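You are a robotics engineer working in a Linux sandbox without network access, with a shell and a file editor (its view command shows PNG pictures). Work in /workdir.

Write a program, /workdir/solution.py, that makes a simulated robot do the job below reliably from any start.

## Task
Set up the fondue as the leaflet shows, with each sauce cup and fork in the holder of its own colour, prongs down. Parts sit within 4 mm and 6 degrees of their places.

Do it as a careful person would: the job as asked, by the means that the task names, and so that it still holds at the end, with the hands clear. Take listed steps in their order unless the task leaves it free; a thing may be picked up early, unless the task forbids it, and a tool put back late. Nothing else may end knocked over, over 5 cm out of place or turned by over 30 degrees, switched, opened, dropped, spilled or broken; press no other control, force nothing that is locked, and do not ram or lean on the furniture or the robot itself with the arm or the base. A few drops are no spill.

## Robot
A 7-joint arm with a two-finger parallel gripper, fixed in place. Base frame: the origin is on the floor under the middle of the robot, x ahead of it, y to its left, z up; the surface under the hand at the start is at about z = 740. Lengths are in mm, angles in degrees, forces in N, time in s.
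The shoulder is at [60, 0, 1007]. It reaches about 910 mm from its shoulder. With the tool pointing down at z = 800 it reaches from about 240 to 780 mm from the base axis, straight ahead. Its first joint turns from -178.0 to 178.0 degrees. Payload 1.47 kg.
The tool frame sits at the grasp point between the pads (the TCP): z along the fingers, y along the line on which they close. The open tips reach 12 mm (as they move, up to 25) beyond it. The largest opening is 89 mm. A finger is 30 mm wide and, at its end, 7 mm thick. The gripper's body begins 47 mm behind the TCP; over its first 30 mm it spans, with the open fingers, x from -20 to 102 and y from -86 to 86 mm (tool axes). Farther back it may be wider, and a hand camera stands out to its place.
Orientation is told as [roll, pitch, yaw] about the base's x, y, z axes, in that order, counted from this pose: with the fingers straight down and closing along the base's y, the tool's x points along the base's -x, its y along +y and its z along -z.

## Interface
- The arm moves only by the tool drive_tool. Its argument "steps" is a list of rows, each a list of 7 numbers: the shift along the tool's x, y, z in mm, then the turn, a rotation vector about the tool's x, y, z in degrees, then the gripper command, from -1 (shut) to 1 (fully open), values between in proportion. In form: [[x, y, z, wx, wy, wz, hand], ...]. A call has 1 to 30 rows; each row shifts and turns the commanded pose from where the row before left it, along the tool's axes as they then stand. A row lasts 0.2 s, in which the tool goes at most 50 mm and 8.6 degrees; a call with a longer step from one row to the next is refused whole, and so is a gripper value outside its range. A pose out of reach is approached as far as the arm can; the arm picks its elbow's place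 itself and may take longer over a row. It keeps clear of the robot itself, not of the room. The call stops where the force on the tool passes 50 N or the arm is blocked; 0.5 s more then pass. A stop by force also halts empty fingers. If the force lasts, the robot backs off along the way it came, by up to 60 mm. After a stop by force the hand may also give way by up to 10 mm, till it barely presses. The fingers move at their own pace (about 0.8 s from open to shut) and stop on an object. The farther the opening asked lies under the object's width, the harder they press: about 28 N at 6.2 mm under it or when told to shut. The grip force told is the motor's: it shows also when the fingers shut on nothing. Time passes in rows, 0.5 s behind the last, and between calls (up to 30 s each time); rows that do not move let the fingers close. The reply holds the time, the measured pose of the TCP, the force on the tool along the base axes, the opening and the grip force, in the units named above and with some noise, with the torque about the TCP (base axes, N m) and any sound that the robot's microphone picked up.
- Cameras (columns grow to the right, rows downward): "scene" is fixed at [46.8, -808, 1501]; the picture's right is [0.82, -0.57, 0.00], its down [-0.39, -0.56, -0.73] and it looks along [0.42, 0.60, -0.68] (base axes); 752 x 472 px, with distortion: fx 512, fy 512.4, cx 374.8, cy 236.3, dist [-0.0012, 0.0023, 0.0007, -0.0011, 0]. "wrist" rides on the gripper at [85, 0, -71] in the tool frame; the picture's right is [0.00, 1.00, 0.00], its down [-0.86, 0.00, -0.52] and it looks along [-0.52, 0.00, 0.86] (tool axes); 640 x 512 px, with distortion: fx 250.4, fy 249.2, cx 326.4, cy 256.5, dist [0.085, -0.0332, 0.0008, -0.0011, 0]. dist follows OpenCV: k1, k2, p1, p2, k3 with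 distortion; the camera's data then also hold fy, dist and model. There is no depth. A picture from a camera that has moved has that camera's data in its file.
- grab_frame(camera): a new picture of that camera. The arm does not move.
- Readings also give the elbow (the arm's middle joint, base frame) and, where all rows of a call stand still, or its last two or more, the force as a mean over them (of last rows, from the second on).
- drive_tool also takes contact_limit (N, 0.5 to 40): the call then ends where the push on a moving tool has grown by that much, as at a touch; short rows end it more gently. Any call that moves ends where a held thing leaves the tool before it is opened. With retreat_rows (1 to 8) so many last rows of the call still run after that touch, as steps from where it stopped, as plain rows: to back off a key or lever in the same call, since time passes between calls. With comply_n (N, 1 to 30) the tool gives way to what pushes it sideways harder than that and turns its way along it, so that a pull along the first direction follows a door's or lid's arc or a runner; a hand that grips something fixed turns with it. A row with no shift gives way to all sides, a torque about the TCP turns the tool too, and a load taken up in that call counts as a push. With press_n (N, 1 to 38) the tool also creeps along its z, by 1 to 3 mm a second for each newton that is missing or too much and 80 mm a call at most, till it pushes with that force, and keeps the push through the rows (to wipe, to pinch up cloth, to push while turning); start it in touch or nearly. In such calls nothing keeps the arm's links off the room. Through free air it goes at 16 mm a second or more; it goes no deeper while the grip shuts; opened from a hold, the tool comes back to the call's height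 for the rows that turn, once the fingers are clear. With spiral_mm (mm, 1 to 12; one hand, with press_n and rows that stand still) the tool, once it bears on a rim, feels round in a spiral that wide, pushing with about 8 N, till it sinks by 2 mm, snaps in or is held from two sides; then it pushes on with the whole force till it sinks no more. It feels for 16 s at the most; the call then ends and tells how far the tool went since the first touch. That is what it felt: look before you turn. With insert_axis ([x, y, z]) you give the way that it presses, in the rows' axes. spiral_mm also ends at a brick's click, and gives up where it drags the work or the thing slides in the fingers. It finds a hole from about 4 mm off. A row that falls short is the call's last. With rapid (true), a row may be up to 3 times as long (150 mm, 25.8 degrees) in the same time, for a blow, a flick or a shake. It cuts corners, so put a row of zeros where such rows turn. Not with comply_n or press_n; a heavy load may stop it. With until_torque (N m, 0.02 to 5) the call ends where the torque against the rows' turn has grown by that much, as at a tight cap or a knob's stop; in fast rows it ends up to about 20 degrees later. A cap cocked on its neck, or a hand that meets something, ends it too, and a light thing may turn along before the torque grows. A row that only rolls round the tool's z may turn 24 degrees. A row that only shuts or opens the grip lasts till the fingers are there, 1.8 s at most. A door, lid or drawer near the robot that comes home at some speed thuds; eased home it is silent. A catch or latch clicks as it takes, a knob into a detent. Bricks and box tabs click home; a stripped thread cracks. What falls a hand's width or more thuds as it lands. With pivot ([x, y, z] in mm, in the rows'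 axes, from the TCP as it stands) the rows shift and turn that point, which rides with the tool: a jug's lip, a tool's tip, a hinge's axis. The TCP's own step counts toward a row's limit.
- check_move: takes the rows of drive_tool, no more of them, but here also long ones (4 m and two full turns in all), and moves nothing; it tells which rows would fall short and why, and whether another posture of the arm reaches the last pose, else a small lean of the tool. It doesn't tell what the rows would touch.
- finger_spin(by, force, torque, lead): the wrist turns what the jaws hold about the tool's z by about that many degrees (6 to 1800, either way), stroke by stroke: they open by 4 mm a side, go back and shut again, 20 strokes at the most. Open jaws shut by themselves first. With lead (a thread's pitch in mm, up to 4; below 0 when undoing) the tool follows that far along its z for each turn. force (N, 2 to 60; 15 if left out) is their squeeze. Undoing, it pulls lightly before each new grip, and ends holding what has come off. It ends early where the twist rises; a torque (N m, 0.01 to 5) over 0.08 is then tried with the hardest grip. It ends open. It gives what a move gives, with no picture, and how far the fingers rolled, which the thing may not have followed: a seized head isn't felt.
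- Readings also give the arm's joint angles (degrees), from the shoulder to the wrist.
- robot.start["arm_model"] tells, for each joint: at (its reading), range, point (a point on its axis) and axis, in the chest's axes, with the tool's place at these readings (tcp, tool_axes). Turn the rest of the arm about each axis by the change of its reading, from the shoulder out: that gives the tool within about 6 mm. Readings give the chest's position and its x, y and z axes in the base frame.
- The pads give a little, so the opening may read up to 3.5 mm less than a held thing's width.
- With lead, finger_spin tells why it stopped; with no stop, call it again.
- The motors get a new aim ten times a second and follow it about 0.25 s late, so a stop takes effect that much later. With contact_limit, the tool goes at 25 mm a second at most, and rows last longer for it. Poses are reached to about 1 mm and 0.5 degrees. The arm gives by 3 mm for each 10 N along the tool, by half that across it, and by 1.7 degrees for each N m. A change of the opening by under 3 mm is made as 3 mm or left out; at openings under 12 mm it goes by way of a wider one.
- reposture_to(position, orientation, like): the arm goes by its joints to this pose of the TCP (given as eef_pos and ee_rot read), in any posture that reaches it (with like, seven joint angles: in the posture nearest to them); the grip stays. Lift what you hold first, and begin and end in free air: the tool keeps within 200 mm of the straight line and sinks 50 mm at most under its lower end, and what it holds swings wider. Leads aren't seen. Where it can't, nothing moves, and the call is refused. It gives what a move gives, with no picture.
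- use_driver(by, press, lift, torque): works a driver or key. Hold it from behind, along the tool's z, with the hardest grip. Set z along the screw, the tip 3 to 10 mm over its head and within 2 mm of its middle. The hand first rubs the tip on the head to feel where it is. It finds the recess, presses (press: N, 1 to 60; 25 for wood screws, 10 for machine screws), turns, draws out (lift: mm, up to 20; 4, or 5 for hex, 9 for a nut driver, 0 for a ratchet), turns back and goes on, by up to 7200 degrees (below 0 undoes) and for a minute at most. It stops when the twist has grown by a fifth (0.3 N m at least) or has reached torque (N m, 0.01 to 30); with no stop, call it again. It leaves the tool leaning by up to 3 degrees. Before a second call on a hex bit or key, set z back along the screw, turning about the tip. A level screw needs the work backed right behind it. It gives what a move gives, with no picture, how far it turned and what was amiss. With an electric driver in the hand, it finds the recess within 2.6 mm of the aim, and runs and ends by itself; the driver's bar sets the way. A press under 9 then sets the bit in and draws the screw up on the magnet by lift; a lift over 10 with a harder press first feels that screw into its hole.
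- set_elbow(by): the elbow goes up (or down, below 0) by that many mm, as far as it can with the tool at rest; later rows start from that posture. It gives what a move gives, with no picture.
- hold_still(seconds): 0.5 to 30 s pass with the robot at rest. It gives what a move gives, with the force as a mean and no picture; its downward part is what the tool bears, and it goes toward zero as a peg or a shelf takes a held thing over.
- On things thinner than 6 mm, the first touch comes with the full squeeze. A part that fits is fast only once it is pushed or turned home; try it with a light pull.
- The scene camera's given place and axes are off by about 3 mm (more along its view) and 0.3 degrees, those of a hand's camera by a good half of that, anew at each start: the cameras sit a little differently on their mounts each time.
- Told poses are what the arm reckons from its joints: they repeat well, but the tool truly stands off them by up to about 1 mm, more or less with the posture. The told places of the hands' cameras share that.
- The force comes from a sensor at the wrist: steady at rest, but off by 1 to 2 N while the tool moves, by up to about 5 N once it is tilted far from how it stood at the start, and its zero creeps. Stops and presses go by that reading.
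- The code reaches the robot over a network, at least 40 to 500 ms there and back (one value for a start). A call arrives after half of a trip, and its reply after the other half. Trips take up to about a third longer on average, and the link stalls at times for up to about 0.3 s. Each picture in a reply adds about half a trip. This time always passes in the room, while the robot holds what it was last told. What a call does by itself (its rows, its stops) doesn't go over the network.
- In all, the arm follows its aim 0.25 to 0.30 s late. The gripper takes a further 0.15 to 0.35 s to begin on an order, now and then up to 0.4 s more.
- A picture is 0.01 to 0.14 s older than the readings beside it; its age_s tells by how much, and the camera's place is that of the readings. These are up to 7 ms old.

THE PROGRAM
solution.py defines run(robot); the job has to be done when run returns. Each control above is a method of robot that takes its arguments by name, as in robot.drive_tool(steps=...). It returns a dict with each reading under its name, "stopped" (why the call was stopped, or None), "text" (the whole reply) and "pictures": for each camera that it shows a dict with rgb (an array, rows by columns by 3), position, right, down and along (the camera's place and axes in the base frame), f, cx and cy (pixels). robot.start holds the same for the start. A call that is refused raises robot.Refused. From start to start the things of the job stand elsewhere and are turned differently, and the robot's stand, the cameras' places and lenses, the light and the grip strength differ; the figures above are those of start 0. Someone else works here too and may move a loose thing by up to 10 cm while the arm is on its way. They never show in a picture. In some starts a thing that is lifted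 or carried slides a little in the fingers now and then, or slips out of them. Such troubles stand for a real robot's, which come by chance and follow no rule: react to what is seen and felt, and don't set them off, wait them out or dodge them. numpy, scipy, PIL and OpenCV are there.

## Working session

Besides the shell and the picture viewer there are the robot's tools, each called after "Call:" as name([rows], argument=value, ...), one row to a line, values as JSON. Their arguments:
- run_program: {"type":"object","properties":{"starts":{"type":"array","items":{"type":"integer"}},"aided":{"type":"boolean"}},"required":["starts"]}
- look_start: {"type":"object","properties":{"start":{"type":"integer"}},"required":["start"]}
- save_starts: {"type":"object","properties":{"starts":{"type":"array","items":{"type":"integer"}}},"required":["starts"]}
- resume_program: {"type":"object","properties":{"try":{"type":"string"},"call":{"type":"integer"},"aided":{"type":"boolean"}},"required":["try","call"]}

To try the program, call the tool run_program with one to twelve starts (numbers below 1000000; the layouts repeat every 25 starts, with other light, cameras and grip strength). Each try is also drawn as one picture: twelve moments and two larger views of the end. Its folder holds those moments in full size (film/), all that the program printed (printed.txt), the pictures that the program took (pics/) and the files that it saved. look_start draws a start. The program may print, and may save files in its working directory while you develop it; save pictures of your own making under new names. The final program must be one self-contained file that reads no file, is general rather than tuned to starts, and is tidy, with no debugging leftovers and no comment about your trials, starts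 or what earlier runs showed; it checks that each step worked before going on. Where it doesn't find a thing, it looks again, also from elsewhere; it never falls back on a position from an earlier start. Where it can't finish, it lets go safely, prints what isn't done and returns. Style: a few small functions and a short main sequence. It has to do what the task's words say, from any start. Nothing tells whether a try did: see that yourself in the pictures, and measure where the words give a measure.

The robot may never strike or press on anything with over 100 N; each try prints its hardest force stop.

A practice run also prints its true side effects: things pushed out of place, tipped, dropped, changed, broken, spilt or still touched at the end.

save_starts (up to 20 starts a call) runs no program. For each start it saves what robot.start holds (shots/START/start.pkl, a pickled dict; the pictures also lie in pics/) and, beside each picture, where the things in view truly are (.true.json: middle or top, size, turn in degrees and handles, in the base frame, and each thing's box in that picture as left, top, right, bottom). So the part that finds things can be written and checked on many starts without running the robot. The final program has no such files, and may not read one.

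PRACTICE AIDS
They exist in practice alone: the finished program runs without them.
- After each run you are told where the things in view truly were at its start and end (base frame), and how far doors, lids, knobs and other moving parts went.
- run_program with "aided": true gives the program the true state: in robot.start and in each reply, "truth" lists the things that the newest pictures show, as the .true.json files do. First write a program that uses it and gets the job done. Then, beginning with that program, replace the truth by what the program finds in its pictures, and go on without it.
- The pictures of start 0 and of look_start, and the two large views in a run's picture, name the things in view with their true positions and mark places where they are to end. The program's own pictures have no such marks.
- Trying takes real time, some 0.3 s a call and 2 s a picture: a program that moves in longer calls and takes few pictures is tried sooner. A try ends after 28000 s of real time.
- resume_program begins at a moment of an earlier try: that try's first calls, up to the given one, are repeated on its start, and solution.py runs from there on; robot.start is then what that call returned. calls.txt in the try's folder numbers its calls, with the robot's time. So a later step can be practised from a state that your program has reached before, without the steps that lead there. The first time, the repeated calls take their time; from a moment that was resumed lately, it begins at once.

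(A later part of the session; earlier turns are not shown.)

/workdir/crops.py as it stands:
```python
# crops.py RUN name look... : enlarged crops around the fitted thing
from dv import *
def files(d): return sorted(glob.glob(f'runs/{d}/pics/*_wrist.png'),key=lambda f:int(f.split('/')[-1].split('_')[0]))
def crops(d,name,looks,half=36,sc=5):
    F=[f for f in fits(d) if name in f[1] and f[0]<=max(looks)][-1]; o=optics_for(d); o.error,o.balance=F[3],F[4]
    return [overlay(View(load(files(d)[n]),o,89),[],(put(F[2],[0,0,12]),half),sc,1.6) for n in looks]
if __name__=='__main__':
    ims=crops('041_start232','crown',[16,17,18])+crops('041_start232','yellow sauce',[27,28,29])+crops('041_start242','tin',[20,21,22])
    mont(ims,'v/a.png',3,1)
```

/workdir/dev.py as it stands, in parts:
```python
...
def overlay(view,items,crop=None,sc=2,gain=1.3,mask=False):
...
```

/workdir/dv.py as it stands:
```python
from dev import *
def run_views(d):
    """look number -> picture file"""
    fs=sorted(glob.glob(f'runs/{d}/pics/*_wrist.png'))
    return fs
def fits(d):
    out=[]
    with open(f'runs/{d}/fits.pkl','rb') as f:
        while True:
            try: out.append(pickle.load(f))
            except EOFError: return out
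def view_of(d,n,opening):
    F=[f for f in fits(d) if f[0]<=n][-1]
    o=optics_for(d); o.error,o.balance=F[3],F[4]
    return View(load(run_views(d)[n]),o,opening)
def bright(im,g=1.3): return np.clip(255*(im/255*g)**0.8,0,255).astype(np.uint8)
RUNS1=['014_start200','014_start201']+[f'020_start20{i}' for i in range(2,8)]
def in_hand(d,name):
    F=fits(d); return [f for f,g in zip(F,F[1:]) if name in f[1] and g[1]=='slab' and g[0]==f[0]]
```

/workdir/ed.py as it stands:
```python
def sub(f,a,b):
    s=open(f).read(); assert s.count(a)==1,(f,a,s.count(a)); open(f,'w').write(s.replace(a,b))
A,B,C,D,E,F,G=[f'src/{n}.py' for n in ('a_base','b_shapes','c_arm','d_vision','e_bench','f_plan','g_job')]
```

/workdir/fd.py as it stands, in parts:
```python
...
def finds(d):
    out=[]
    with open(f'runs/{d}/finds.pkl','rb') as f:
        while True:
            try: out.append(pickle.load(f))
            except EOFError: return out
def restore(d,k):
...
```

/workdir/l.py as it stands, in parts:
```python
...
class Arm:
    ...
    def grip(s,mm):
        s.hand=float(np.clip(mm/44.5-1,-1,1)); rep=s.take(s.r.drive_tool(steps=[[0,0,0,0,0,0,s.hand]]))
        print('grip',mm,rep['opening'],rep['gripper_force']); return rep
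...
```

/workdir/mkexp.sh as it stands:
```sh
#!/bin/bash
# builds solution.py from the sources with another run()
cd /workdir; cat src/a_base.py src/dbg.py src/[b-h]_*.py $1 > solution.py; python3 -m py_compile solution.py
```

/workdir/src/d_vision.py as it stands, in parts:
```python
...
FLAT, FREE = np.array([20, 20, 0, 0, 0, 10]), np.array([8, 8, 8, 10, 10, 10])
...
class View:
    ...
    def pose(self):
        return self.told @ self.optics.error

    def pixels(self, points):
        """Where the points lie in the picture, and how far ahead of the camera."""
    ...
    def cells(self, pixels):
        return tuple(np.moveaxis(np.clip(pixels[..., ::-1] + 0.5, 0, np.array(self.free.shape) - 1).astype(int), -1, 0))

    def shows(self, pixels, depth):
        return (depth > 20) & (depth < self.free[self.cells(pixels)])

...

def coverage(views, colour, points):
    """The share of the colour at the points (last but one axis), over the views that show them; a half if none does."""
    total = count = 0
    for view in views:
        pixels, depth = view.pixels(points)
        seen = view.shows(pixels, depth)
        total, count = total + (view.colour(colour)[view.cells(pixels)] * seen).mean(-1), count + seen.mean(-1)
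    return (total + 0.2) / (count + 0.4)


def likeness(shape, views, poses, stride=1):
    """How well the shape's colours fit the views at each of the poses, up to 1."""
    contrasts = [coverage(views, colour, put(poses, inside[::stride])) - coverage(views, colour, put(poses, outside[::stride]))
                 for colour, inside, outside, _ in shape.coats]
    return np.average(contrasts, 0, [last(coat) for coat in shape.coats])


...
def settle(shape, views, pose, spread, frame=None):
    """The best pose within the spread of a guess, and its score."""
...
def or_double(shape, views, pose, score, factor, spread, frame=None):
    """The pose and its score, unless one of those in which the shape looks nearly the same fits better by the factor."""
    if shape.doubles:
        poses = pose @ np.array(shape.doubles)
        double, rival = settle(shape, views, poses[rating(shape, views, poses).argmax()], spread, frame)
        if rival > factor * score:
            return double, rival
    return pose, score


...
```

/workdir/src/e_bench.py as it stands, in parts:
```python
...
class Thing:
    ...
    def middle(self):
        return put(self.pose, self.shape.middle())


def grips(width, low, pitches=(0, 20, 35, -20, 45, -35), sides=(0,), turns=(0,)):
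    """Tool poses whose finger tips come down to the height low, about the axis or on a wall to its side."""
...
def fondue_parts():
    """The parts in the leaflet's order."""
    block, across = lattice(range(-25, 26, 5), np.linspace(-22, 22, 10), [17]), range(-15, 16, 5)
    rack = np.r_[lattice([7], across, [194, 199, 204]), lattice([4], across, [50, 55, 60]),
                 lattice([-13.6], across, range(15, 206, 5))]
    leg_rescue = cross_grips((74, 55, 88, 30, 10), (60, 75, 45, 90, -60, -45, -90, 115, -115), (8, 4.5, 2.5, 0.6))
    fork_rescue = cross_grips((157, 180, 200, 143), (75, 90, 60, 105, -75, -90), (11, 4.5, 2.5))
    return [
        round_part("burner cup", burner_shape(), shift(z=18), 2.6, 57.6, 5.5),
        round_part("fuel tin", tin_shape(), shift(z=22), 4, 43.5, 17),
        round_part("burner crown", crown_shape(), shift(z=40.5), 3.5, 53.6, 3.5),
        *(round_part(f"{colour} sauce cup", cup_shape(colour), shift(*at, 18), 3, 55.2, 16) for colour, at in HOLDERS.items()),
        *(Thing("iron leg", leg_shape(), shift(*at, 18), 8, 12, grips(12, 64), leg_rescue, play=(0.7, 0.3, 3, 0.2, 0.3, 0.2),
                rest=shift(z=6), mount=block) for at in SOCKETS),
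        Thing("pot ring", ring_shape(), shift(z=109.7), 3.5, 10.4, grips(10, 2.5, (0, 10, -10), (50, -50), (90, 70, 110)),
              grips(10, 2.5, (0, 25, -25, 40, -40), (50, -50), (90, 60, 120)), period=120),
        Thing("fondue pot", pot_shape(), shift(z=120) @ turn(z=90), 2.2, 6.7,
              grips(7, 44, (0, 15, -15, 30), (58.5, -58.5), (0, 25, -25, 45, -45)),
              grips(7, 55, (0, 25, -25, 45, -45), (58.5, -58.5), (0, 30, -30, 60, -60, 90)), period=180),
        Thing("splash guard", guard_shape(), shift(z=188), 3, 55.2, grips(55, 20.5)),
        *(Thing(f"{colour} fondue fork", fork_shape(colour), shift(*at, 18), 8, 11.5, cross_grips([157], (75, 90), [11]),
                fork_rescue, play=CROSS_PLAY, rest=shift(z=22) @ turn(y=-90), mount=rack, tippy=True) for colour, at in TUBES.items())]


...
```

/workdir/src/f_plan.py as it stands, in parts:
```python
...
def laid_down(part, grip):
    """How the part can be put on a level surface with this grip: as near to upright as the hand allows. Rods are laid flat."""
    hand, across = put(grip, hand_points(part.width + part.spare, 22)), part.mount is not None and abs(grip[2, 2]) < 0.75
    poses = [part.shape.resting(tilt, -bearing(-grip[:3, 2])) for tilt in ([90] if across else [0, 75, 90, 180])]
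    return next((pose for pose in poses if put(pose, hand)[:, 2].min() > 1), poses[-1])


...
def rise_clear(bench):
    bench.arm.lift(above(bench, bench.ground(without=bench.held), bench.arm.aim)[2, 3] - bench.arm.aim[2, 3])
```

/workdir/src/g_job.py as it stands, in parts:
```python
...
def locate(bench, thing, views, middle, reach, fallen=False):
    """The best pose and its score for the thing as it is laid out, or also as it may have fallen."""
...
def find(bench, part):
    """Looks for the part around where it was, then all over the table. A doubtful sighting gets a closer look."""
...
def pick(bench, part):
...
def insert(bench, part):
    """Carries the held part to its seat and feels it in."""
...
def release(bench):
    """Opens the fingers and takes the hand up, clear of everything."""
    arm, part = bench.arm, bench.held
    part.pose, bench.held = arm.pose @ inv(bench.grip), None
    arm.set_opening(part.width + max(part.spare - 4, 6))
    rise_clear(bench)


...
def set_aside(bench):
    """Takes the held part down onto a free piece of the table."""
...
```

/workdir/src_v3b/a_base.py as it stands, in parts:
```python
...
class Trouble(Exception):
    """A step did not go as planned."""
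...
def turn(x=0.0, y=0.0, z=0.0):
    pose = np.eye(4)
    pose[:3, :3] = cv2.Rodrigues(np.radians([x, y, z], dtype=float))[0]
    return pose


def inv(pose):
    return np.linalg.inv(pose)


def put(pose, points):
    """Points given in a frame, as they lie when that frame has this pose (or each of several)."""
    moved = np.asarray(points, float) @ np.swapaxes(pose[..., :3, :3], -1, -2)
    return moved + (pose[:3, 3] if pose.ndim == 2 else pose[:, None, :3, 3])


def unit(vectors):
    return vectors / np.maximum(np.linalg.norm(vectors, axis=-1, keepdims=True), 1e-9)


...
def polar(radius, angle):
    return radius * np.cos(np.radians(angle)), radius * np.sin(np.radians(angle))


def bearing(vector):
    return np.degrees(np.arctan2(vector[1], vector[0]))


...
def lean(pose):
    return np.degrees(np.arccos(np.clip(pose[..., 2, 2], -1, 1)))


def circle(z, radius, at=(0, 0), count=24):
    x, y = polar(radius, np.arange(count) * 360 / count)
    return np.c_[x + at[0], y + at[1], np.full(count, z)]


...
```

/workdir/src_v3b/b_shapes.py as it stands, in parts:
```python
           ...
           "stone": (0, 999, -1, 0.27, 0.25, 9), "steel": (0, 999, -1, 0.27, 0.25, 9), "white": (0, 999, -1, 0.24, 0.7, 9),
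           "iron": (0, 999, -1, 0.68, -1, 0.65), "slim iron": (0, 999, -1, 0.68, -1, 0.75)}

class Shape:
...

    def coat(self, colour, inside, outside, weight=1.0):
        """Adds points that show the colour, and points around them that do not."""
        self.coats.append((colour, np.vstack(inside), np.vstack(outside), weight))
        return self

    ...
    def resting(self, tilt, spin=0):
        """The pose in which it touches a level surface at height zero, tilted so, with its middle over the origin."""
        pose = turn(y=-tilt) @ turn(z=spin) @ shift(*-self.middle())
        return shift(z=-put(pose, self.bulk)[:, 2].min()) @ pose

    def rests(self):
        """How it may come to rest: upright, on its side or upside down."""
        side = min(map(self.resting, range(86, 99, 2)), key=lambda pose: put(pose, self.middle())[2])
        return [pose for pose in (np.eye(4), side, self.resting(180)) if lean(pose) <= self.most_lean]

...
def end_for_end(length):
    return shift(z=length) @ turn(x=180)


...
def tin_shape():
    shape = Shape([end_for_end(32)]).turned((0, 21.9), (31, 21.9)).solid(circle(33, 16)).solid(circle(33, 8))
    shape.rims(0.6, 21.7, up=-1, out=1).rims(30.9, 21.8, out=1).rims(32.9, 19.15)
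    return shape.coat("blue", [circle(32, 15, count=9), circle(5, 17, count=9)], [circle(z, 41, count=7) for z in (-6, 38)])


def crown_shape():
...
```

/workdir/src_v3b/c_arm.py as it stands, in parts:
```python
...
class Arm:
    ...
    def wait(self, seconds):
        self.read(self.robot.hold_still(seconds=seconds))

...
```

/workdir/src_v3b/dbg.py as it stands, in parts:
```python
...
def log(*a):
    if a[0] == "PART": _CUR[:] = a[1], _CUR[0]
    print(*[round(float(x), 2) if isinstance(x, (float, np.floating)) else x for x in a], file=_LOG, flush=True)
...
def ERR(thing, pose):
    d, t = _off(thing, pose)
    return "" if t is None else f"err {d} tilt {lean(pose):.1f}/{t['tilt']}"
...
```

View /workdir/v/a.png

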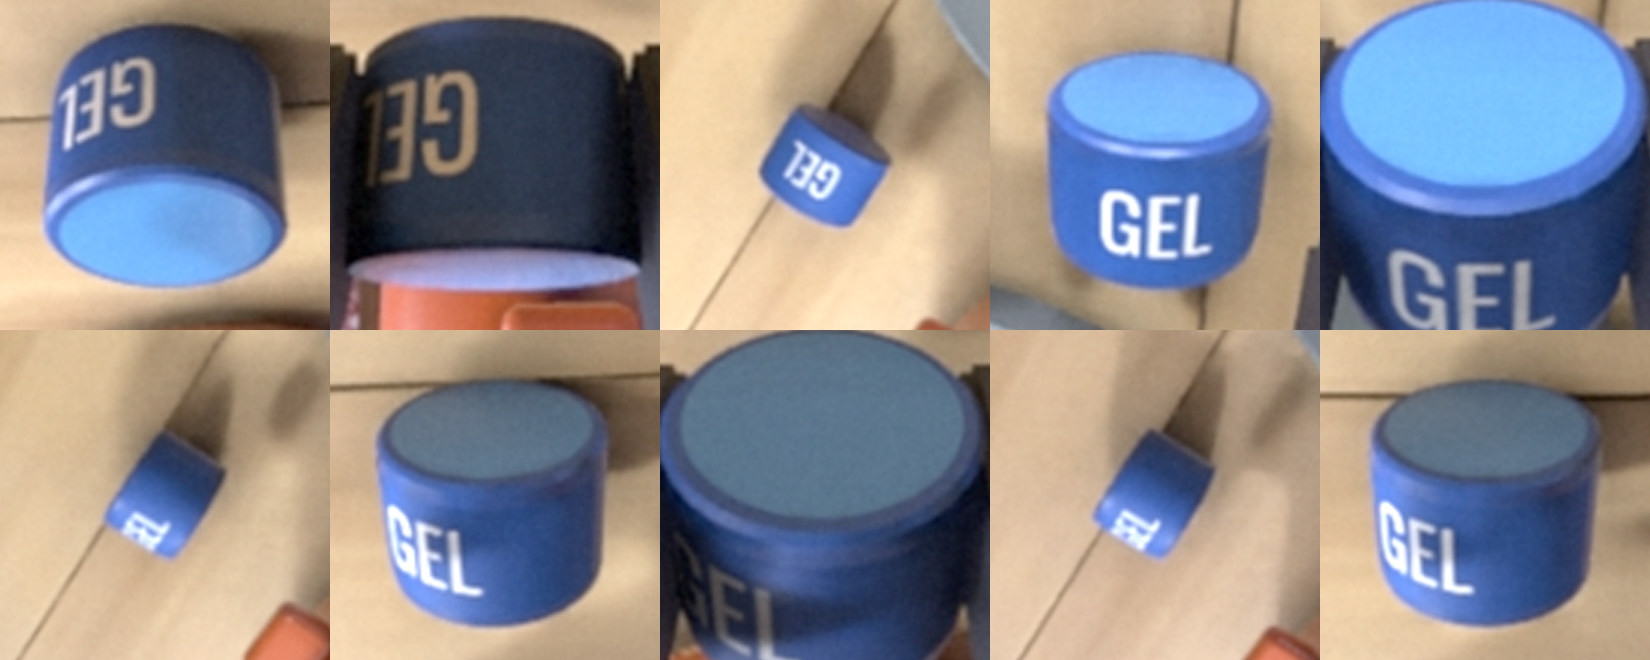

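```bash
cd /workdir && cat > /tmp/p.py <<'EOF'
import sys; sys.path.insert(0,'/workdir')
from fd import *
def hsv(v,pts):
    px,d=v.pixels(pts); c=np.median((v.image*v.optics.balance)[v.cells(px)],0)
    return cv2.cvtColor(c[None,None].astype(np.float32),cv2.COLOR_RGB2HSV)[0,0]
for d in sorted(glob.glob('runs/04[0-5]*')):
    d=d[5:]; F=[f for f in fits(d) if f[1]=='fuel tin']
    if len(F)<2: continue
    out=d
    for f in F[1:2]+([F[4],F[7]] if '433' in d else []):
        v=view_of(d,f[0],66); pose=f[2]
        if '433' in d and f is F[1]: pose=pose@end_for_end(32)
        eye=put(inv(pose),v.pose()[:3,3]); side=put(turn(z=bearing(eye)),[[*polar(22,a),z] for a in (-50,-30,0,30,50) for z in (4,8,26)])
        a,b,c=hsv(v,put(pose,circle(33,12))),hsv(v,put(pose,side)),hsv(v,put(pose,circle(32,20.5)))
        out+=f' | gel {a[0]:.0f} {a[1]:.2f} {a[2]:.0f} wall {b[0]:.0f} {b[1]:.2f} {b[2]:.0f} rim {c[0]:.0f} {c[1]:.2f} {c[2]:.0f}'
    print(out)
EOF
python3 /tmp/p.py
```

```text
040_start224 | gel 212 0.59 104 wall 239 0.38 60 rim 216 0.44 82
040_start232 | gel 215 0.60 113 wall 238 0.37 43 rim 225 0.50 80
040_start246 | gel 28 0.39 115 wall 30 0.42 121 rim 28 0.39 117
040_start248 | gel 213 0.56 117 wall 250 0.28 42 rim 223 0.35 90
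041_start226 | gel 214 0.61 134 wall 247 0.36 71 rim 220 0.47 108
041_start232 | gel 214 0.60 118 wall 236 0.37 47 rim 225 0.48 82
041_start242 | gel 213 0.65 125 wall 317 0.12 61 rim 224 0.54 92
041_start248 | gel 213 0.58 118 wall 249 0.30 47 rim 218 0.39 89
042_start407 | gel 215 0.59 125 wall 241 0.29 45 rim 224 0.48 88
042_start416 | gel 214 0.59 111 wall 257 0.27 41 rim 227 0.49 81
042_start420 | gel 215 0.59 94 wall 230 0.51 52 rim 218 0.51 70
042_start421 | gel 214 0.57 106 wall 244 0.35 45 rim 218 0.46 83
042_start423 | gel 214 0.62 95 wall 237 0.37 31 rim 224 0.46 64
043_start427 | gel 213 0.67 96 wall 277 0.09 40 rim 223 0.62 69
043_start428 | gel 213 0.54 146 wall 247 0.31 54 rim 223 0.45 101
043_start430 | gel 214 0.60 102 wall 263 0.27 37 rim 224 0.46 79
043_start434 | gel 213 0.66 125 wall 331 0.10 63 rim 225 0.59 88
043_start437 | gel 212 0.66 102 wall 275 0.26 55 rim 219 0.59 75
045_start423 | gel 30 0.43 107 wall 28 0.42 108 rim 30 0.43 108
045_start425 | gel 214 0.58 99 wall 264 0.24 45 rim 220 0.51 77
045_start431 | gel 212 0.64 126 wall 228 0.54 96 rim 223 0.55 93
045_start433 | gel 212 0.56 188 wall 223 0.45 51 rim 226 0.36 139 | gel 223 0.33 157 wall 221 0.71 131 rim 217 0.60 112 | gel 221 0.68 87 wall 222 0.64 86 rim 231 0.45 97
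045_start436 | gel 212 0.58 97 wall 262 0.23 36 rim 220 0.46 70
045_start440 | gel 213 0.59 109 wall 226 0.33 45 rim 224 0.51 81
```

```bash
cd /workdir && cat > /tmp/e5.py <<'EOF'
from ed import *
sub(B,'''    return shape.coat("blue", [circle(32, 15, count=9), circle(5, 17, count=9)], [circle(z, 41, count=7) for z in (-6, 38)])
''','''    shape.coat("blue", [circle(32, 15, count=9), circle(5, 17, count=9)], [circle(z, 41, count=7) for z in (-6, 38)])
    return shape.coat("gel", [circle(33, 14, count=9)], [circle(0, 24, count=9)], 0.6)
''')
sub(B,'''"iron": (0, 999, -1, 0.68, -1, 0.65), "slim iron": (0, 999, -1, 0.68, -1, 0.75)}''','''"iron": (0, 999, -1, 0.68, -1, 0.65), "slim iron": (0, 999, -1, 0.68, -1, 0.75), "gel": (200, 18.5, 0.15, 2, 0.3, 9)}''')
sub(D,'''    """The pose and its score, unless one of those in which the shape looks nearly the same fits better by the factor."""
    if shape.doubles:
        poses = pose @ np.array(shape.doubles)
''','''    """The pose and its score, unless a look-alike pose that is not upside down fits better by the factor."""
    poses = np.array([pose @ double for double in shape.doubles if lean(pose @ double) < 130])
    if len(poses):
''')
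sub(F,'[0, 75, 90, 180]','[0, 18, 35, 65, 90, 180]')
EOF
python3 /tmp/e5.py; cat > /tmp/p.py <<'EOF'
import sys; sys.path.insert(0,'/workdir')
from fd import *
import dev
dev.log=lambda *a: print(a[4],end=' ')
d='045_start433'; Fs=finds(d)
for k in range(0,len(Fs),2):
    b,p,V,f=restore(d,k); p.pose=None; pose,s=locate(b,p,V,f['middle'],f['reach'],True); 
    _,s2=settle(p.shape,V,pose@end_for_end(32),FREE/4); print(round(lean(pose)),round(bearing(pose[:3,2])),'flipped',round(s2,2),[(t['yaw'],t['tilt']) for t in f['truth'] if 'tin' in t['name']])
for d,k in (('043_start427',0),('043_start434',0),('045_start423',0)):
    b,p,V,f=restore(d,k); p.pose=None; pose,s=locate(b,p,V,f['middle'],f['reach'],True); print(p.name,round(lean(pose)))
EOF
OMP_NUM_THREADS=1 python3 /tmp/p.py
```

```text
88.7 [0.19, 0.18, 0.11, 0.34, 0.08, 0.21, 0.12, 0.21] 90 91 flipped 0.28 [(1.0, 90)]
88.7 [0.19, 0.19, 0.08, 0.27, 0.09, 0.2, 0.09, 0.1] 90 -180 flipped 0.22 [(-90.0, 90)]
88.7 [0.16, 0.17, 0.08, 0.32, 0.09, 0.17, 0.08, 0.27] 90 -1 flipped 0.24 [(90.0, 90)]
88.7 [0.18, 0.18, 0.09, 0.3, 0.07, 0.19, 0.09, 0.18] 90 0 flipped 0.24 [(90.0, 90)]
88.7 [0.17, 0.17, 0.09, 0.3, 0.08, 0.19, 0.09, 0.26] 90 0 flipped 0.22 [(-90.0, 90)]
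88.7 [0.19, 0.18, 0.08, 0.29, 0.08, 0.19, 0.08, 0.16] 90 3 flipped 0.23 [(-89.0, 90)]
88.8 [0.63, 0.62, 0.19, 0.29, 0.13, 0.61, 0.24, 0.54] fuel tin 0
88.8 [0.63, 0.62, 0.2, 0.36, 0.13, 0.65, 0.24, 0.53] fuel tin 180
88.9 [0.62, 0.62, 0.18, 0.36, 0.12, 0.59, 0.21, 0.56] fuel tin 0
```

```bash
cd /workdir && cat > /tmp/e6.py <<'EOF'
from ed import *
sub(B,'[circle(33, 14, count=9)], [circle(0, 24, count=9)], 0.6)','[circle(33, 14, count=9)], [circle(38, 41, count=7)], up=1)')
sub(B,'''    def coat(self, colour, inside, outside, weight=1.0):
        """Adds points that show the colour, and points around them that do not."""
        self.coats.append((colour, np.vstack(inside), np.vstack(outside), weight))''','''    def coat(self, colour, inside, outside, weight=1.0, up=0):
        """Adds points that show the colour (with up, only from above), and points around them that do not."""
        self.coats.append((colour, np.vstack(inside), np.vstack(outside), up, weight))''')
sub(D,'''def coverage(views, colour, points):''','''def coverage(views, colour, points, normal=0):''')
sub(D,'''        seen = view.shows(pixels, depth)
        total''','''        seen = view.shows(pixels, depth) & (np.sum((view.told[:3, 3] - points[..., :1, :]) * normal, -1) >= 0)
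        total''')
sub(D,'''    contrasts = [coverage(views, colour, put(poses, inside[::stride])) - coverage(views, colour, put(poses, outside[::stride]))
                 for colour, inside, outside, _ in shape.coats]''','''    contrasts = [coverage(views, colour, put(poses, inside[::stride]), up * poses[..., None, :3, 2])
                 - coverage(views, colour, put(poses, outside[::stride])) for colour, inside, outside, up, _ in shape.coats]''')
EOF
python3 /tmp/e6.py; OMP_NUM_THREADS=1 python3 /tmp/p.py; cat > /tmp/p2.py <<'EOF'
import sys; sys.path.insert(0,'/workdir')
from fd import *
for d,k in (('043_start427',0),('043_start434',0),('045_start423',0),('043_start427',1),('043_start434',2),('043_start434',3)):
    b,p,V,f=restore(d,k); p.pose=None; pose,s=locate(b,p,V,f['middle'],f['reach'],True)
    print(p.name,round(lean(pose)),round(s/1.15,2),round(settle(p.shape,V,pose@end_for_end(p.shape.middle()[2]*2),FLAT/8)[1],2))
EOF
OMP_NUM_THREADS=1 python3 /tmp/p2.py
```

```text
88.7 [0.15, 0.16, 0.08, 0.37, 0.14, 0.27, 0.16, 0.18] 90 91 flipped 0.26 [(1.0, 90)]
88.7 [0.16, 0.15, 0.07, 0.25, 0.15, 0.28, 0.12, 0.15] 180 40 flipped 0.13 [(-90.0, 90)]
88.7 [0.14, 0.13, 0.06, 0.29, 0.15, 0.24, 0.13, 0.15] 90 -1 flipped 0.22 [(90.0, 90)]
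88.7 [0.14, 0.16, 0.08, 0.27, 0.15, 0.24, 0.13, 0.22] 90 0 flipped 0.22 [(90.0, 90)]
88.7 [0.14, 0.14, 0.07, 0.27, 0.16, 0.23, 0.12, 0.14] 90 0 flipped 0.19 [(-90.0, 90)]
88.7 [0.15, 0.15, 0.06, 0.27, 0.17, 0.24, 0.12, 0.14] 90 3 flipped 0.21 [(-89.0, 90)]
88.8 [0.71, 0.72, 0.18, 0.26, 0.12, 0.7, 0.19, 0.6] fuel tin 0
88.8 [0.7, 0.71, 0.2, 0.24, 0.11, 0.69, 0.18, 0.6] fuel tin 0
88.9 [0.73, 0.72, 0.19, 0.29, 0.12, 0.7, 0.2, 0.65] fuel tin 0
fuel tin 0 0.63 0.42
fuel tin 0 0.61 0.44
fuel tin 0 0.64 0.45
burner crown 29 0.55 0.3
burner crown 0 0.57 0.35
iron leg 0 0.29 0.0
```

```bash
cd /workdir && cat > /tmp/p3.py <<'EOF'
import sys; sys.path.insert(0,'/workdir')
from fd import *
d='045_start433'; F=[f for f in fits(d) if f[1]=='fuel tin']; ims=[]
for f in (F[4],F[7],F[10]):
    v=view_of(d,f[0],66)
    for z in (0,33):
        px=v.pixels(put(f[2],circle(z,9)))[0]; c=np.median((v.image*v.optics.balance)[v.cells(px)],0)
        print(f[0],z,cv2.cvtColor(c[None,None].astype(np.float32),cv2.COLOR_RGB2HSV)[0,0],v.colour('gel')[v.cells(px)].mean().round(2),v.colour('blue')[v.cells(px)].mean().round(2))
for k in (0,2,4):
  b,p,V,f=restore(d,k)
  for v in V:
    o=(v.pixels(np.array(f['middle']))[0]-40).astype(int); v.lens=dict(v.lens)
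    ims.append(np.vstack([overlay(v,[],(f['middle'],40),2,1.3),cv2.resize((255*np.dstack([v.colour('blue'),v.colour('gel'),0*v.colour('gel')])[o[1]:o[1]+80,o[0]:o[0]+80]).astype(np.uint8),(160,160))]))
cv2.imwrite('v/a.png',np.hstack(ims))
EOF
python3 /tmp/p3.py
```

```text
20 0 [213.17   0.55 193.63] 1.0 1.0
20 33 [227.71   0.24 168.45] 0.01 0.5
28 0 [206.96   0.25  80.62] 0.97 0.5
28 33 [221.75   0.67  87.64] 0.04 0.82
36 0 [205.44   0.23  79.97] 0.98 0.46
36 33 [221.73   0.66  90.83] 0.05 0.75
```

View /workdir/v/a.png

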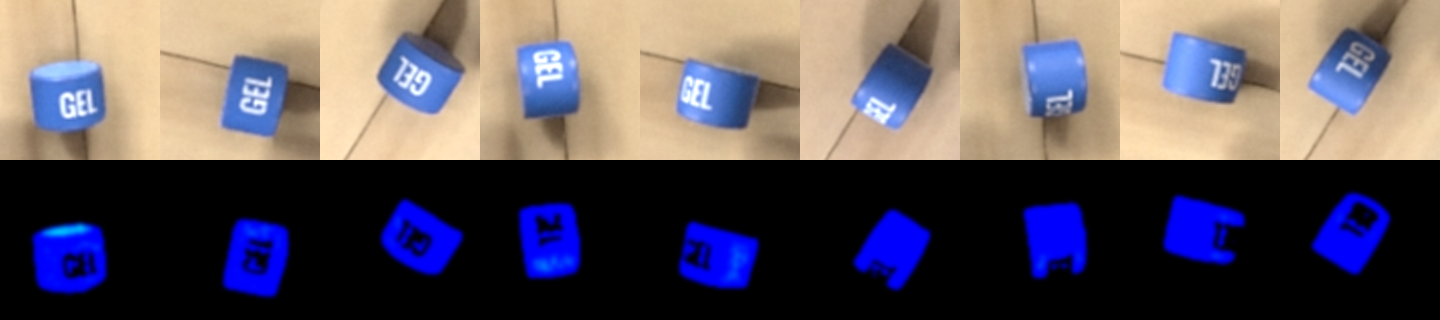

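```bash
cd /workdir && cat > /tmp/e7.py <<'EOF'
from ed import *
sub(D,'''        seen = view.shows(pixels, depth) & (np.sum((view.told[:3, 3] - points[..., :1, :]) * normal, -1) >= 0)
''','''        facing = np.sum((unit(view.told[:3, 3] - points[..., :1, :]) - 0.3 * normal) * normal, -1) >= 0
        seen = view.shows(pixels, depth) & facing
''')
EOF
python3 /tmp/e7.py; OMP_NUM_THREADS=1 python3 /tmp/p.py; cat > exp_topple.py <<'EOF'


# test only: lays parts on their sides or upside down before they are installed
_laid, _install = laid_down, install
def topple(bench, part, tilt, pitches):
    global laid_down
    usual, rescue = part.grips, part.rescue
    if tilt < 100: part.grips, part.rescue = grips(part.width, 5, pitches), []
    else:
        rest = part.shape.rests()[1]
        part.grips, part.rescue = [], [g for g in (inv(rest) @ g for g in grips(part.width, 5, pitches, turns=(0, 180))) if g[2, 2] > 0.3]
    pick(bench, part); rise_clear(bench)
    laid_down = lambda part, grip: part.shape.resting(tilt, -bearing(-grip[:3, 2]))
    set_aside(bench); release(bench); bench.arm.wait(2)
    laid_down, part.grips, part.rescue = _laid, usual, rescue
    find(bench, part)
    log("DROP", part.name, tilt, 0, part.middle())
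    log("  spot", part.name, 0, 0, [], ERR(part, part.pose))
def install(bench, part):
    global laid_down
    plan = PLAN.pop(part.name, ())
    usual, rescue = part.grips, part.rescue
    try:
        for tilt, pitches in plan: topple(bench, part, tilt, pitches)
    except Trouble as e:
        log("TROUBLE in topple", e); laid_down, part.grips, part.rescue = _laid, usual, rescue
    _install(bench, part)
    if part.name == "red sauce cup": raise Trouble("end of test")
SIDE, OVER = [(85, (35, 45, -35))], [(85, (35, 45, -35)), (150, (0, 20, 35, -20))]
FLIP = [(110, (50, 60, -50))]
PLAN = {"fuel tin": SIDE, "yellow sauce cup": SIDE, "blue sauce cup": OVER, "burner crown": [(99, (50, 60, -50))], "burner cup": [(99, (50, 60, -50))]}
LIMIT = 2600
EOF
./mkexp.sh exp_topple.py
```

```text
88.7 [0.15, 0.16, 0.08, 0.46, 0.11, 0.27, 0.16, 0.15] 90 -89 flipped 0.39 [(1.0, 90)]
88.7 [0.16, 0.16, 0.07, 0.38, 0.14, 0.28, 0.12, 0.35] 90 -180 flipped 0.31 [(-90.0, 90)]
88.7 [0.13, 0.14, 0.07, 0.44, 0.12, 0.23, 0.11, 0.39] 90 -1 flipped 0.34 [(90.0, 90)]
88.7 [0.14, 0.15, 0.07, 0.42, 0.11, 0.23, 0.13, 0.37] 90 -1 flipped 0.34 [(90.0, 90)]
88.7 [0.14, 0.14, 0.06, 0.41, 0.13, 0.24, 0.12, 0.35] 90 0 flipped 0.32 [(-90.0, 90)]
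88.7 [0.14, 0.15, 0.07, 0.41, 0.1, 0.23, 0.11, 0.35] 90 1 flipped 0.32 [(-89.0, 90)]
88.8 [0.7, 0.7, 0.19, 0.22, 0.11, 0.68, 0.18, 0.6] fuel tin 0
88.8 [0.7, 0.7, 0.2, 0.24, 0.12, 0.7, 0.2, 0.59] fuel tin 0
88.9 [0.72, 0.73, 0.19, 0.24, 0.14, 0.7, 0.2, 0.66] fuel tin 0
```

Call:
run_program(starts=[433,441], aided=true)

```text
start 433: the program ran to its end; ended at 1542 s after 632 calls; force stops 0; side effects: none; picture: runs/046_start433/film.png
truly, at the start (base frame, mm): soapstone fondue slab middle [478.0, -88.0, 784.0], turned -87.0 degrees; burner cup middle [679.0, 134.0, 749.0], turned -70.0 degrees; fuel tin middle [562.0, 162.0, 756.0], turned 117.0 degrees; burner crown middle [819.0, 163.0, 748.0], turned 167.0 degrees; iron leg middle [645.0, -323.0, 798.0], turned -97.0 degrees; iron leg middle [639.0, -373.0, 798.0], turned -97.0 degrees; iron leg middle [633.0, -422.0, 798.0], turned -97.0 degrees; pot ring middle [374.0, 329.0, 748.0], turned 34.0 degrees; fondue pot middle [401.0, 155.0, 777.0], turned -1.0 degrees; splash guard middle [580.0, 341.0, 756.0], turned -76.0 degrees; green sauce cup middle [348.0, -285.0, 758.0], turned -90.0 degrees; red sauce cup middle [319.0, -418.0, 758.0], turned -125.0 degrees; blue sauce cup middle [468.0, -595.0, 758.0], turned 61.0 degrees; yellow sauce cup middle [333.0, -581.0, 758.0], turned 21.0 degrees; blue fondue fork middle [425.0, -371.0, 762.0], turned -10.0 degrees; yellow fondue fork middle [467.0, -378.0, 762.0], turned -10.0 degrees
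truly, at the end (base frame, mm): soapstone fondue slab middle [478.0, -88.0, 784.0], turned -87.0 degrees; burner cup middle [477.0, -88.0, 767.0], turned -42.0 degrees; fuel tin middle [477.0, -88.0, 778.0], turned -20.0 degrees; burner crown middle [561.0, 126.0, 767.0], turned 179.0 degrees; iron leg middle [645.0, -323.0, 798.0], turned -97.0 degrees; iron leg middle [639.0, -373.0, 798.0], turned -97.0 degrees; iron leg middle [633.0, -422.0, 798.0], turned -97.0 degrees; pot ring middle [374.0, 329.0, 748.0], turned 34.0 degrees; fondue pot middle [394.0, 160.0, 777.0], turned 2.0 degrees; splash guard middle [580.0, 341.0, 756.0], turned -76.0 degrees; green sauce cup middle [348.0, -285.0, 758.0], turned -90.0 degrees; red sauce cup middle [319.0, -418.0, 758.0], turned -125.0 degrees; blue sauce cup middle [468.0, -595.0, 758.0], turned 61.0 degrees; yellow sauce cup middle [462.0, 93.0, 767.0], turned 103.0 degrees; blue fondue fork middle [425.0, -371.0, 762.0], turned -10.0 degrees; yellow fondue fork middle [467.0, -378.0, 762.0], turned -10.0 degrees
fuel tin: the fuel tin has to be laid down and taken anew
burner crown: the burner crown has to be laid down and taken anew
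burner crown: the burner crown has to be laid down and taken anew
burner crown: the burner crown has to be laid down and taken anew
burner crown: the burner crown has to be laid down and taken anew
burner crown: the burner crown is not in the fingers
burner crown: there is no free way for the arm
burner crown: the fingers met something beside the burner crown
burner crown: the fingers met something beside the burner crown
burner crown: the burner crown is not in the fingers
burner crown: the burner crown is not in the fingers
burner crown: the burner crown is not in the fingers
burner crown: the burner crown is not in the fingers
Stopped: the burner crown could not be seated
Not done: burner crown, yellow sauce cup, blue sauce cup, red sauce cup, green sauce cup, iron leg, iron leg, iron leg, pot ring, fondue pot, splash guard, blue fondue fork, yellow fondue fork, red fondue fork, green fondue fork

start 441: the program ran to its end; ended at 1170 s after 438 calls; force stops 0; side effects: none; picture: runs/046_start441/film.png
truly, at the start (base frame, mm): soapstone fondue slab middle [489.0, -68.0, 784.0], turned -89.0 degrees; burner cup middle [698.0, 271.0, 749.0], turned 180.0 degrees; fuel tin middle [675.0, 174.0, 756.0], turned -75.0 degrees; burner crown middle [599.0, 195.0, 748.0], turned -99.0 degrees; iron leg middle [671.0, -284.0, 798.0], turned -98.0 degrees; iron leg middle [664.0, -334.0, 798.0], turned -98.0 degrees; iron leg middle [657.0, -383.0, 798.0], turned -98.0 degrees; pot ring middle [416.0, 420.0, 748.0], turned 3.0 degrees; fondue pot middle [405.0, 182.0, 777.0], turned 2.0 degrees; splash guard middle [614.0, 419.0, 756.0], turned -24.0 degrees; green sauce cup middle [317.0, -289.0, 758.0], turned -13.0 degrees; red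 sauce cup middle [337.0, -413.0, 758.0], turned -61.0 degrees; blue sauce cup middle [491.0, -565.0, 758.0], turned -60.0 degrees; yellow sauce cup middle [347.0, -553.0, 758.0], turned 26.0 degrees; blue fondue fork middle [423.0, -349.0, 762.0], turned -1.0 degrees; yellow fondue fork middle [465.0, -350.0, 762.0], turned -1.0 degrees
truly, at the end (base frame, mm): soapstone fondue slab middle [489.0, -68.0, 784.0], turned -89.0 degrees; burner cup middle [489.0, -67.0, 767.0], turned 133.0 degrees; fuel tin middle [489.0, -67.0, 778.0], turned -97.0 degrees; burner crown middle [488.0, -67.0, 789.0], turned 124.0 degrees; iron leg middle [671.0, -284.0, 798.0], turned -98.0 degrees; iron leg middle [664.0, -334.0, 798.0], turned -98.0 degrees; iron leg middle [657.0, -383.0, 798.0], turned -98.0 degrees; pot ring middle [416.0, 420.0, 748.0], turned 3.0 degrees; fondue pot middle [405.0, 182.0, 777.0], turned 2.0 degrees; splash guard middle [614.0, 419.0, 756.0], turned -24.0 degrees; green sauce cup middle [317.0, -289.0, 758.0], turned -13.0 degrees; red sauce cup middle [409.0, 10.0, 776.0], turned -6.0 degrees; blue sauce cup middle [566.0, 13.0, 776.0], turned -140.0 degrees; yellow sauce cup middle [412.0, -147.0, 776.0], turned -139.0 degrees; blue fondue fork middle [423.0, -349.0, 762.0], turned -1.0 degrees; yellow fondue fork middle [465.0, -350.0, 762.0], turned -1.0 degrees
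burner crown: the burner crown has to be laid down and taken anew
burner crown: the burner crown has to be laid down and taken anew
yellow sauce cup: the yellow sauce cup has to be laid down and taken anew
Stopped: end of test
Not done: green sauce cup, iron leg, iron leg, iron leg, pot ring, fondue pot, splash guard, blue fondue fork, yellow fondue fork, red fondue fork, green fondue fork
```

```bash
cd /workdir && for d in runs/046*; do echo == $d; grep -E "^PART|NOTE (mov|sho)|  plan|DROP|TROUBLE|  spot .* (170|80) |confirm" $d/log.txt | sed 's/  */ /g; s/spot [a-z ]* 3/S/; s/plan [a-z ]*/p /; s/TROUBLE the [a-z]* [a-z]* /!/; s/0\.\([0-9]\)/.\1/g; s/, /,/g; s/has to be laid down and taken anew/lay/; s/confirm .*TRUE/C/' | awk '/^PART/{printf "\n%s:", $3; next} {printf " %s;", $0}' | cut -c1-420; done
```

```text
== runs/046_start433
  p 3.6 [0]; NOTE moved burner cup [679.0,134.0,749.0] [445.0,261.0,749.0];  S 170 [.73,.73,.34,.23,.18,.62,.43,.64,-.0] err [-.3 -.7 -.2] tilt .0/0; DROP burner cup 99 0 [444.7 26.3 748.5];
cup:  S 170 [.74,.74,.29,.21,.18,.66,.39,.65,.75] err [-.2 -.7 -.9] tilt .9/0;  p 2.83 [1];  C [ .1 -0. .2] tilt 0 yaw -45;  p 5.95 [1]; NOTE moved fuel tin [562.0,162.0,756.0] [557.0,127.0,762.0];  S 170 [.14,.15,.08,.42,.13,.24,.12,.13,.43] err [ .7 -1.1 -.2] tilt 88.6/90; DROP fuel tin 85 0 [558. 125.9 761.8];
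tin:  S 170 [.15,.16,.07,.41,.13,.27,.13,.15,.38] err [ .7 -1.1 -.3] tilt 9.0/90;  p 28.73 [10]; !lay;
tin:  S 170 [.81,.81,.25,.28,.13,.78,.24,.73,.56] err [-.4 -1.1 .2] tilt .0/0;  p .0 [0];  C [ .1 -0. -.2] tilt 0 yaw -23;  p 2.59 [0];  S 170 [.45,.45,.18,.2,.09,.67,.22,.36,.17] ; DROP burner crown 99 0 [576. 153.5 748.5];
crown:  S 170 [.49,.47,.21,.16,.08,.68,.25,.58,.66] ;  p 37.09 [20]; !lay;
crown:  S 170 [.1,.1,.06,.17,.11,.14,.06,.14,.12] err [-7. -9.4 -.2] tilt 9.0/90;  S 80 [.09,.09,.05,.18,.09,.1,.05,.2,.18] err [-.1 -3. .1] tilt 95.0/90;  S 80 [.16,.18,.13,.11,.13,.16,.0,.36,.0] err [-218.1 -706.7 9.2] tilt 173.8/90;  p 35.53 [8];  p 35.52 [8]; NOTE moved yellow sauce cup [333.0,-581.0,758.0] [334.0,-582.0,802.0]; !lay;
crown: NOTE moved yellow sauce cup [334.0,-582.0,802.0] [545.0,136.0,772.0];  S 170 [.37,.37,.16,.2,.1,.56,.21,.45,.14] err [ .3 -2. .5] tilt 18.0/180;  p 37.09 [20]; NOTE moved yellow sauce cup [545.0,136.0,772.0] [508.0,142.0,768.0]; !lay;
crown: NOTE moved yellow sauce cup [508.0,142.0,768.0] [492.0,132.0,766.0];  S 170 [.46,.47,.19,.19,.16,.68,.25,.34,.05] err [-.4 -.9 .5] tilt 18.0/180;  p 37.09 [20]; !lay;
crown: NOTE moved fondue pot [401.0,156.0,777.0] [394.0,16.0,777.0]; NOTE moved yellow sauce cup [492.0,132.0,766.0] [486.0,135.0,767.0];  S 170 [.19,.19,.18,.2,.2,.19,.21,.21,.12] err [-76.8 14.2 15.6] tilt 48.4/90;  S 80 [.24,.26,.24,.19,.24,.27,.28,.25,.15] err [-74.8 7.4 -.5] tilt 18.0/90;  p 37.33 [8];  S 170 [.27,.29,.23,.19,.25,.27,.31,.21,.32] err [-75.1 7.8 -.4] tilt 178.0/90;  S 80 [.24,.24,.22,.2,.26,.25,.
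crown: NOTE moved yellow sauce cup [486.0,135.0,767.0] [477.0,117.0,767.0];  S 170 [.27,.24,.29,.23,.33,.26,.29,.27,.15] err [-98.5 22.8 17.8] tilt 9.0/90;  S 80 [.22,.22,.25,.19,.29,.24,.23,.24,.12] err [-98.7 22.1 17.8] tilt 9.0/90; TROUBLE there is no free way for the arm;
crown:  S 170 [.28,.29,.29,.26,.28,.29,.3,.3,.23] err [-86.2 -4.9 -.5] tilt .0/90;  S 80 [.23,.25,.26,.2,.23,.24,.26,.26,.26] err [-84.6 -9.6 -.5] tilt 18.0/90;  p 47.86 [24];  p 2.37 [0]; !something beside the burner crown;
crown:  S 170 [.27,.26,.3,.23,.26,.24,.33,.3,.26] err [-85.2 -1.3 -.5] tilt 18.0/90;  S 80 [.22,.24,.23,.22,.22,.21,.26,.24,.21] err [-84.1 -6.8 -.5] tilt 18.0/90;  p 5.4 [24]; !something beside the burner crown;
crown:  S 170 [.28,.28,.27,.24,.27,.27,.3,.27,.26] err [-85.5 -1.4 -.5] tilt 18.0/90;  S 80 [.22,.23,.22,.22,.25,.2,.26,.26,.24] err [-85.1 -13.9 6.5] tilt 153.4/90;  p 37.34 [12];  S 170 [.27,.28,.26,.23,.28,.27,.29,.25,.27] err [-84.8 -1.6 -.5] tilt 18.0/90;  S 80 [.23,.22,.24,.23,.22,.23,.24,.26,.27] err [-86. -14.1 6. ] tilt 153.2/90;  p 4.43 [20];  S 170 [.25,.26,.26,.2,.25,.25,.32,.28,.28] err [-85.2 -1.3 -.5] 
crown: NOTE moved yellow sauce cup [477.0,117.0,767.0] [477.0,103.0,767.0];  S 170 [.26,.26,.27,.27,.22,.24,.32,.27,.23] err [-85.3 -24.7 -.5] tilt 18.0/90;  S 80 [.24,.24,.26,.24,.27,.22,.28,.29,.28] err [-85.6 -26.6 3.6] tilt 162.5/90;  p 4.37 [20]; !is not in the fingers;
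crown: NOTE moved yellow sauce cup [477.0,103.0,767.0] [47.0,93.0,767.0];  S 170 [.24,.25,.25,.25,.22,.24,.26,.26,.23] err [-93.7 -34.1 -.5] tilt 18.0/90;  S 80 [.21,.2,.23,.23,.22,.2,.25,.26,.25] err [-92.1 -36. 4.6] tilt 167.6/90;  p 4.47 [20];  p 3.89 [0]; !is not in the fingers;
crown: NOTE moved yellow sauce cup [47.0,93.0,767.0] [467.0,87.0,767.0];  S 170 [.26,.26,.25,.25,.2,.27,.28,.26,.25] err [-97.2 -4.4 -.5] tilt 18.0/90;  S 80 [.21,.22,.25,.22,.19,.22,.25,.24,.26] err [-94.5 -39.2 2.7] tilt 9.0/90;  p 3.94 [0]; !is not in the fingers; NOTE moved yellow sauce cup [467.0,87.0,767.0] [462.0,93.0,767.0];
== runs/046_start441
  p 3.52 [0]; NOTE moved burner cup [698.0,271.0,749.0] [437.0,278.0,749.0];  S 170 [.66,.67,.17,.19,.18,.65,.24,.59,.0] err [-.9 -.1 -.2] tilt .0/0; DROP burner cup 99 0 [436.1 277.9 748.5];
cup:  S 170 [.67,.66,.16,.17,.11,.57,.21,.58,.68] err [-1.1 .5 -.6] tilt .9/0;  p 1.62 [0];  C [ .9 -.1 .2] tilt 0 yaw 132;  p 4.68 [0]; TROUBLE in topple there is no free way for the arm;
tin:  S 170 [.78,.77,.24,.27,.12,.74,.23,.69,.78] err [-1.2 .4 .1] tilt .4/0;  p .0 [0];  C [ .9 -.1 -.2] tilt 0 yaw -98;  p 2.71 [0]; NOTE moved burner crown [599.0,195.0,748.0] [588.0,238.0,748.0];  S 170 [.47,.46,.19,.17,.09,.67,.24,.35,.04] err [-.2 -.3 .5] tilt 18.0/180; DROP burner crown 99 0 [587.8 237.7 748.5];
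crown:  S 170 [.47,.49,.18,.19,.08,.66,.24,.34,.66] err [-.7 .6 -2. ] tilt 178.0/180;  p 37.16 [20]; !lay;
crown:  S 170 [.1,.1,.05,.22,.09,.16,.06,.2,.21] err [-1.2 .8 -.2] tilt 9.0/90;  S 80 [.1,.09,.05,.22,.09,.09,.06,.18,.21] err [-1.2 .9 -.2] tilt 9.0/90;  S 80 [.18,.17,.0,.12,.14,.19,.0,.28,.0] err [-226.8 -817.8 5.5] tilt 179.1/90;  p 35.55 [8];  p 35.57 [8];  p 35.57 [8]; NOTE moved yellow sauce cup [347.0,-553.0,758.0] [346.0,-552.0,804.0]; !lay;
crown: NOTE moved yellow sauce cup [346.0,-552.0,804.0] [601.0,241.0,758.0];  S 170 [.63,.62,.17,.17,.09,.63,.23,.55,.01] err [-.7 0. .5] tilt .0/0;  p .3 [0]; NOTE moved yellow sauce cup [601.0,241.0,758.0] [611.0,234.0,758.0];  C [-.1 -.1 -0. ] tilt 0 yaw 123;  p 1.11 [0];  S 170 [.08,.08,.08,.12,.12,.0,.07,.08,.0] err [-173.2 -653.5 26.3] tilt 86.0/180;  S 80 [.08,.09,.09,.13,.13,.03,.08,.09,.0] err [-136.8 -653.8
sauce:  S 170 [.23,.23,.13,.23,.1,.37,.23,.34,.45] ;  p 34.36 [8]; !cup lay;
sauce:  S 170 [.66,.67,.19,.26,.13,.39,.27,.58,.01] err [-.4 .1 0. ] tilt .0/0;  p .0 [0];  C [ .5 .3 -0. ] tilt 0 yaw -140;  p 1.18 [0]; NOTE moved blue sauce cup [491.0,-565.0,758.0] [526.0,293.0,758.0];  S 170 [.76,.76,.2,.33,.18,.4,.29,.67,-.02] err [-1. .3 0. ] tilt .0/0; DROP blue sauce cup 85 0 [525. 293.3 757.5]; NOTE shove [575.6 293.3 766.8] [545.6 293.3 766.8]; TROUBLE in topple there was no room to grip t
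sauce:  S 170 [.8,.81,.19,.33,.16,.39,.28,.7,.81] err [-1.2 .6 -0. ] tilt 2.0/0;  p .01 [0];  C [ 1.3 -.4 -0. ] tilt 0 yaw -141;
sauce:  p .0 [0];  C [ 1.2 .3 -0. ] tilt 0 yaw -7;
```

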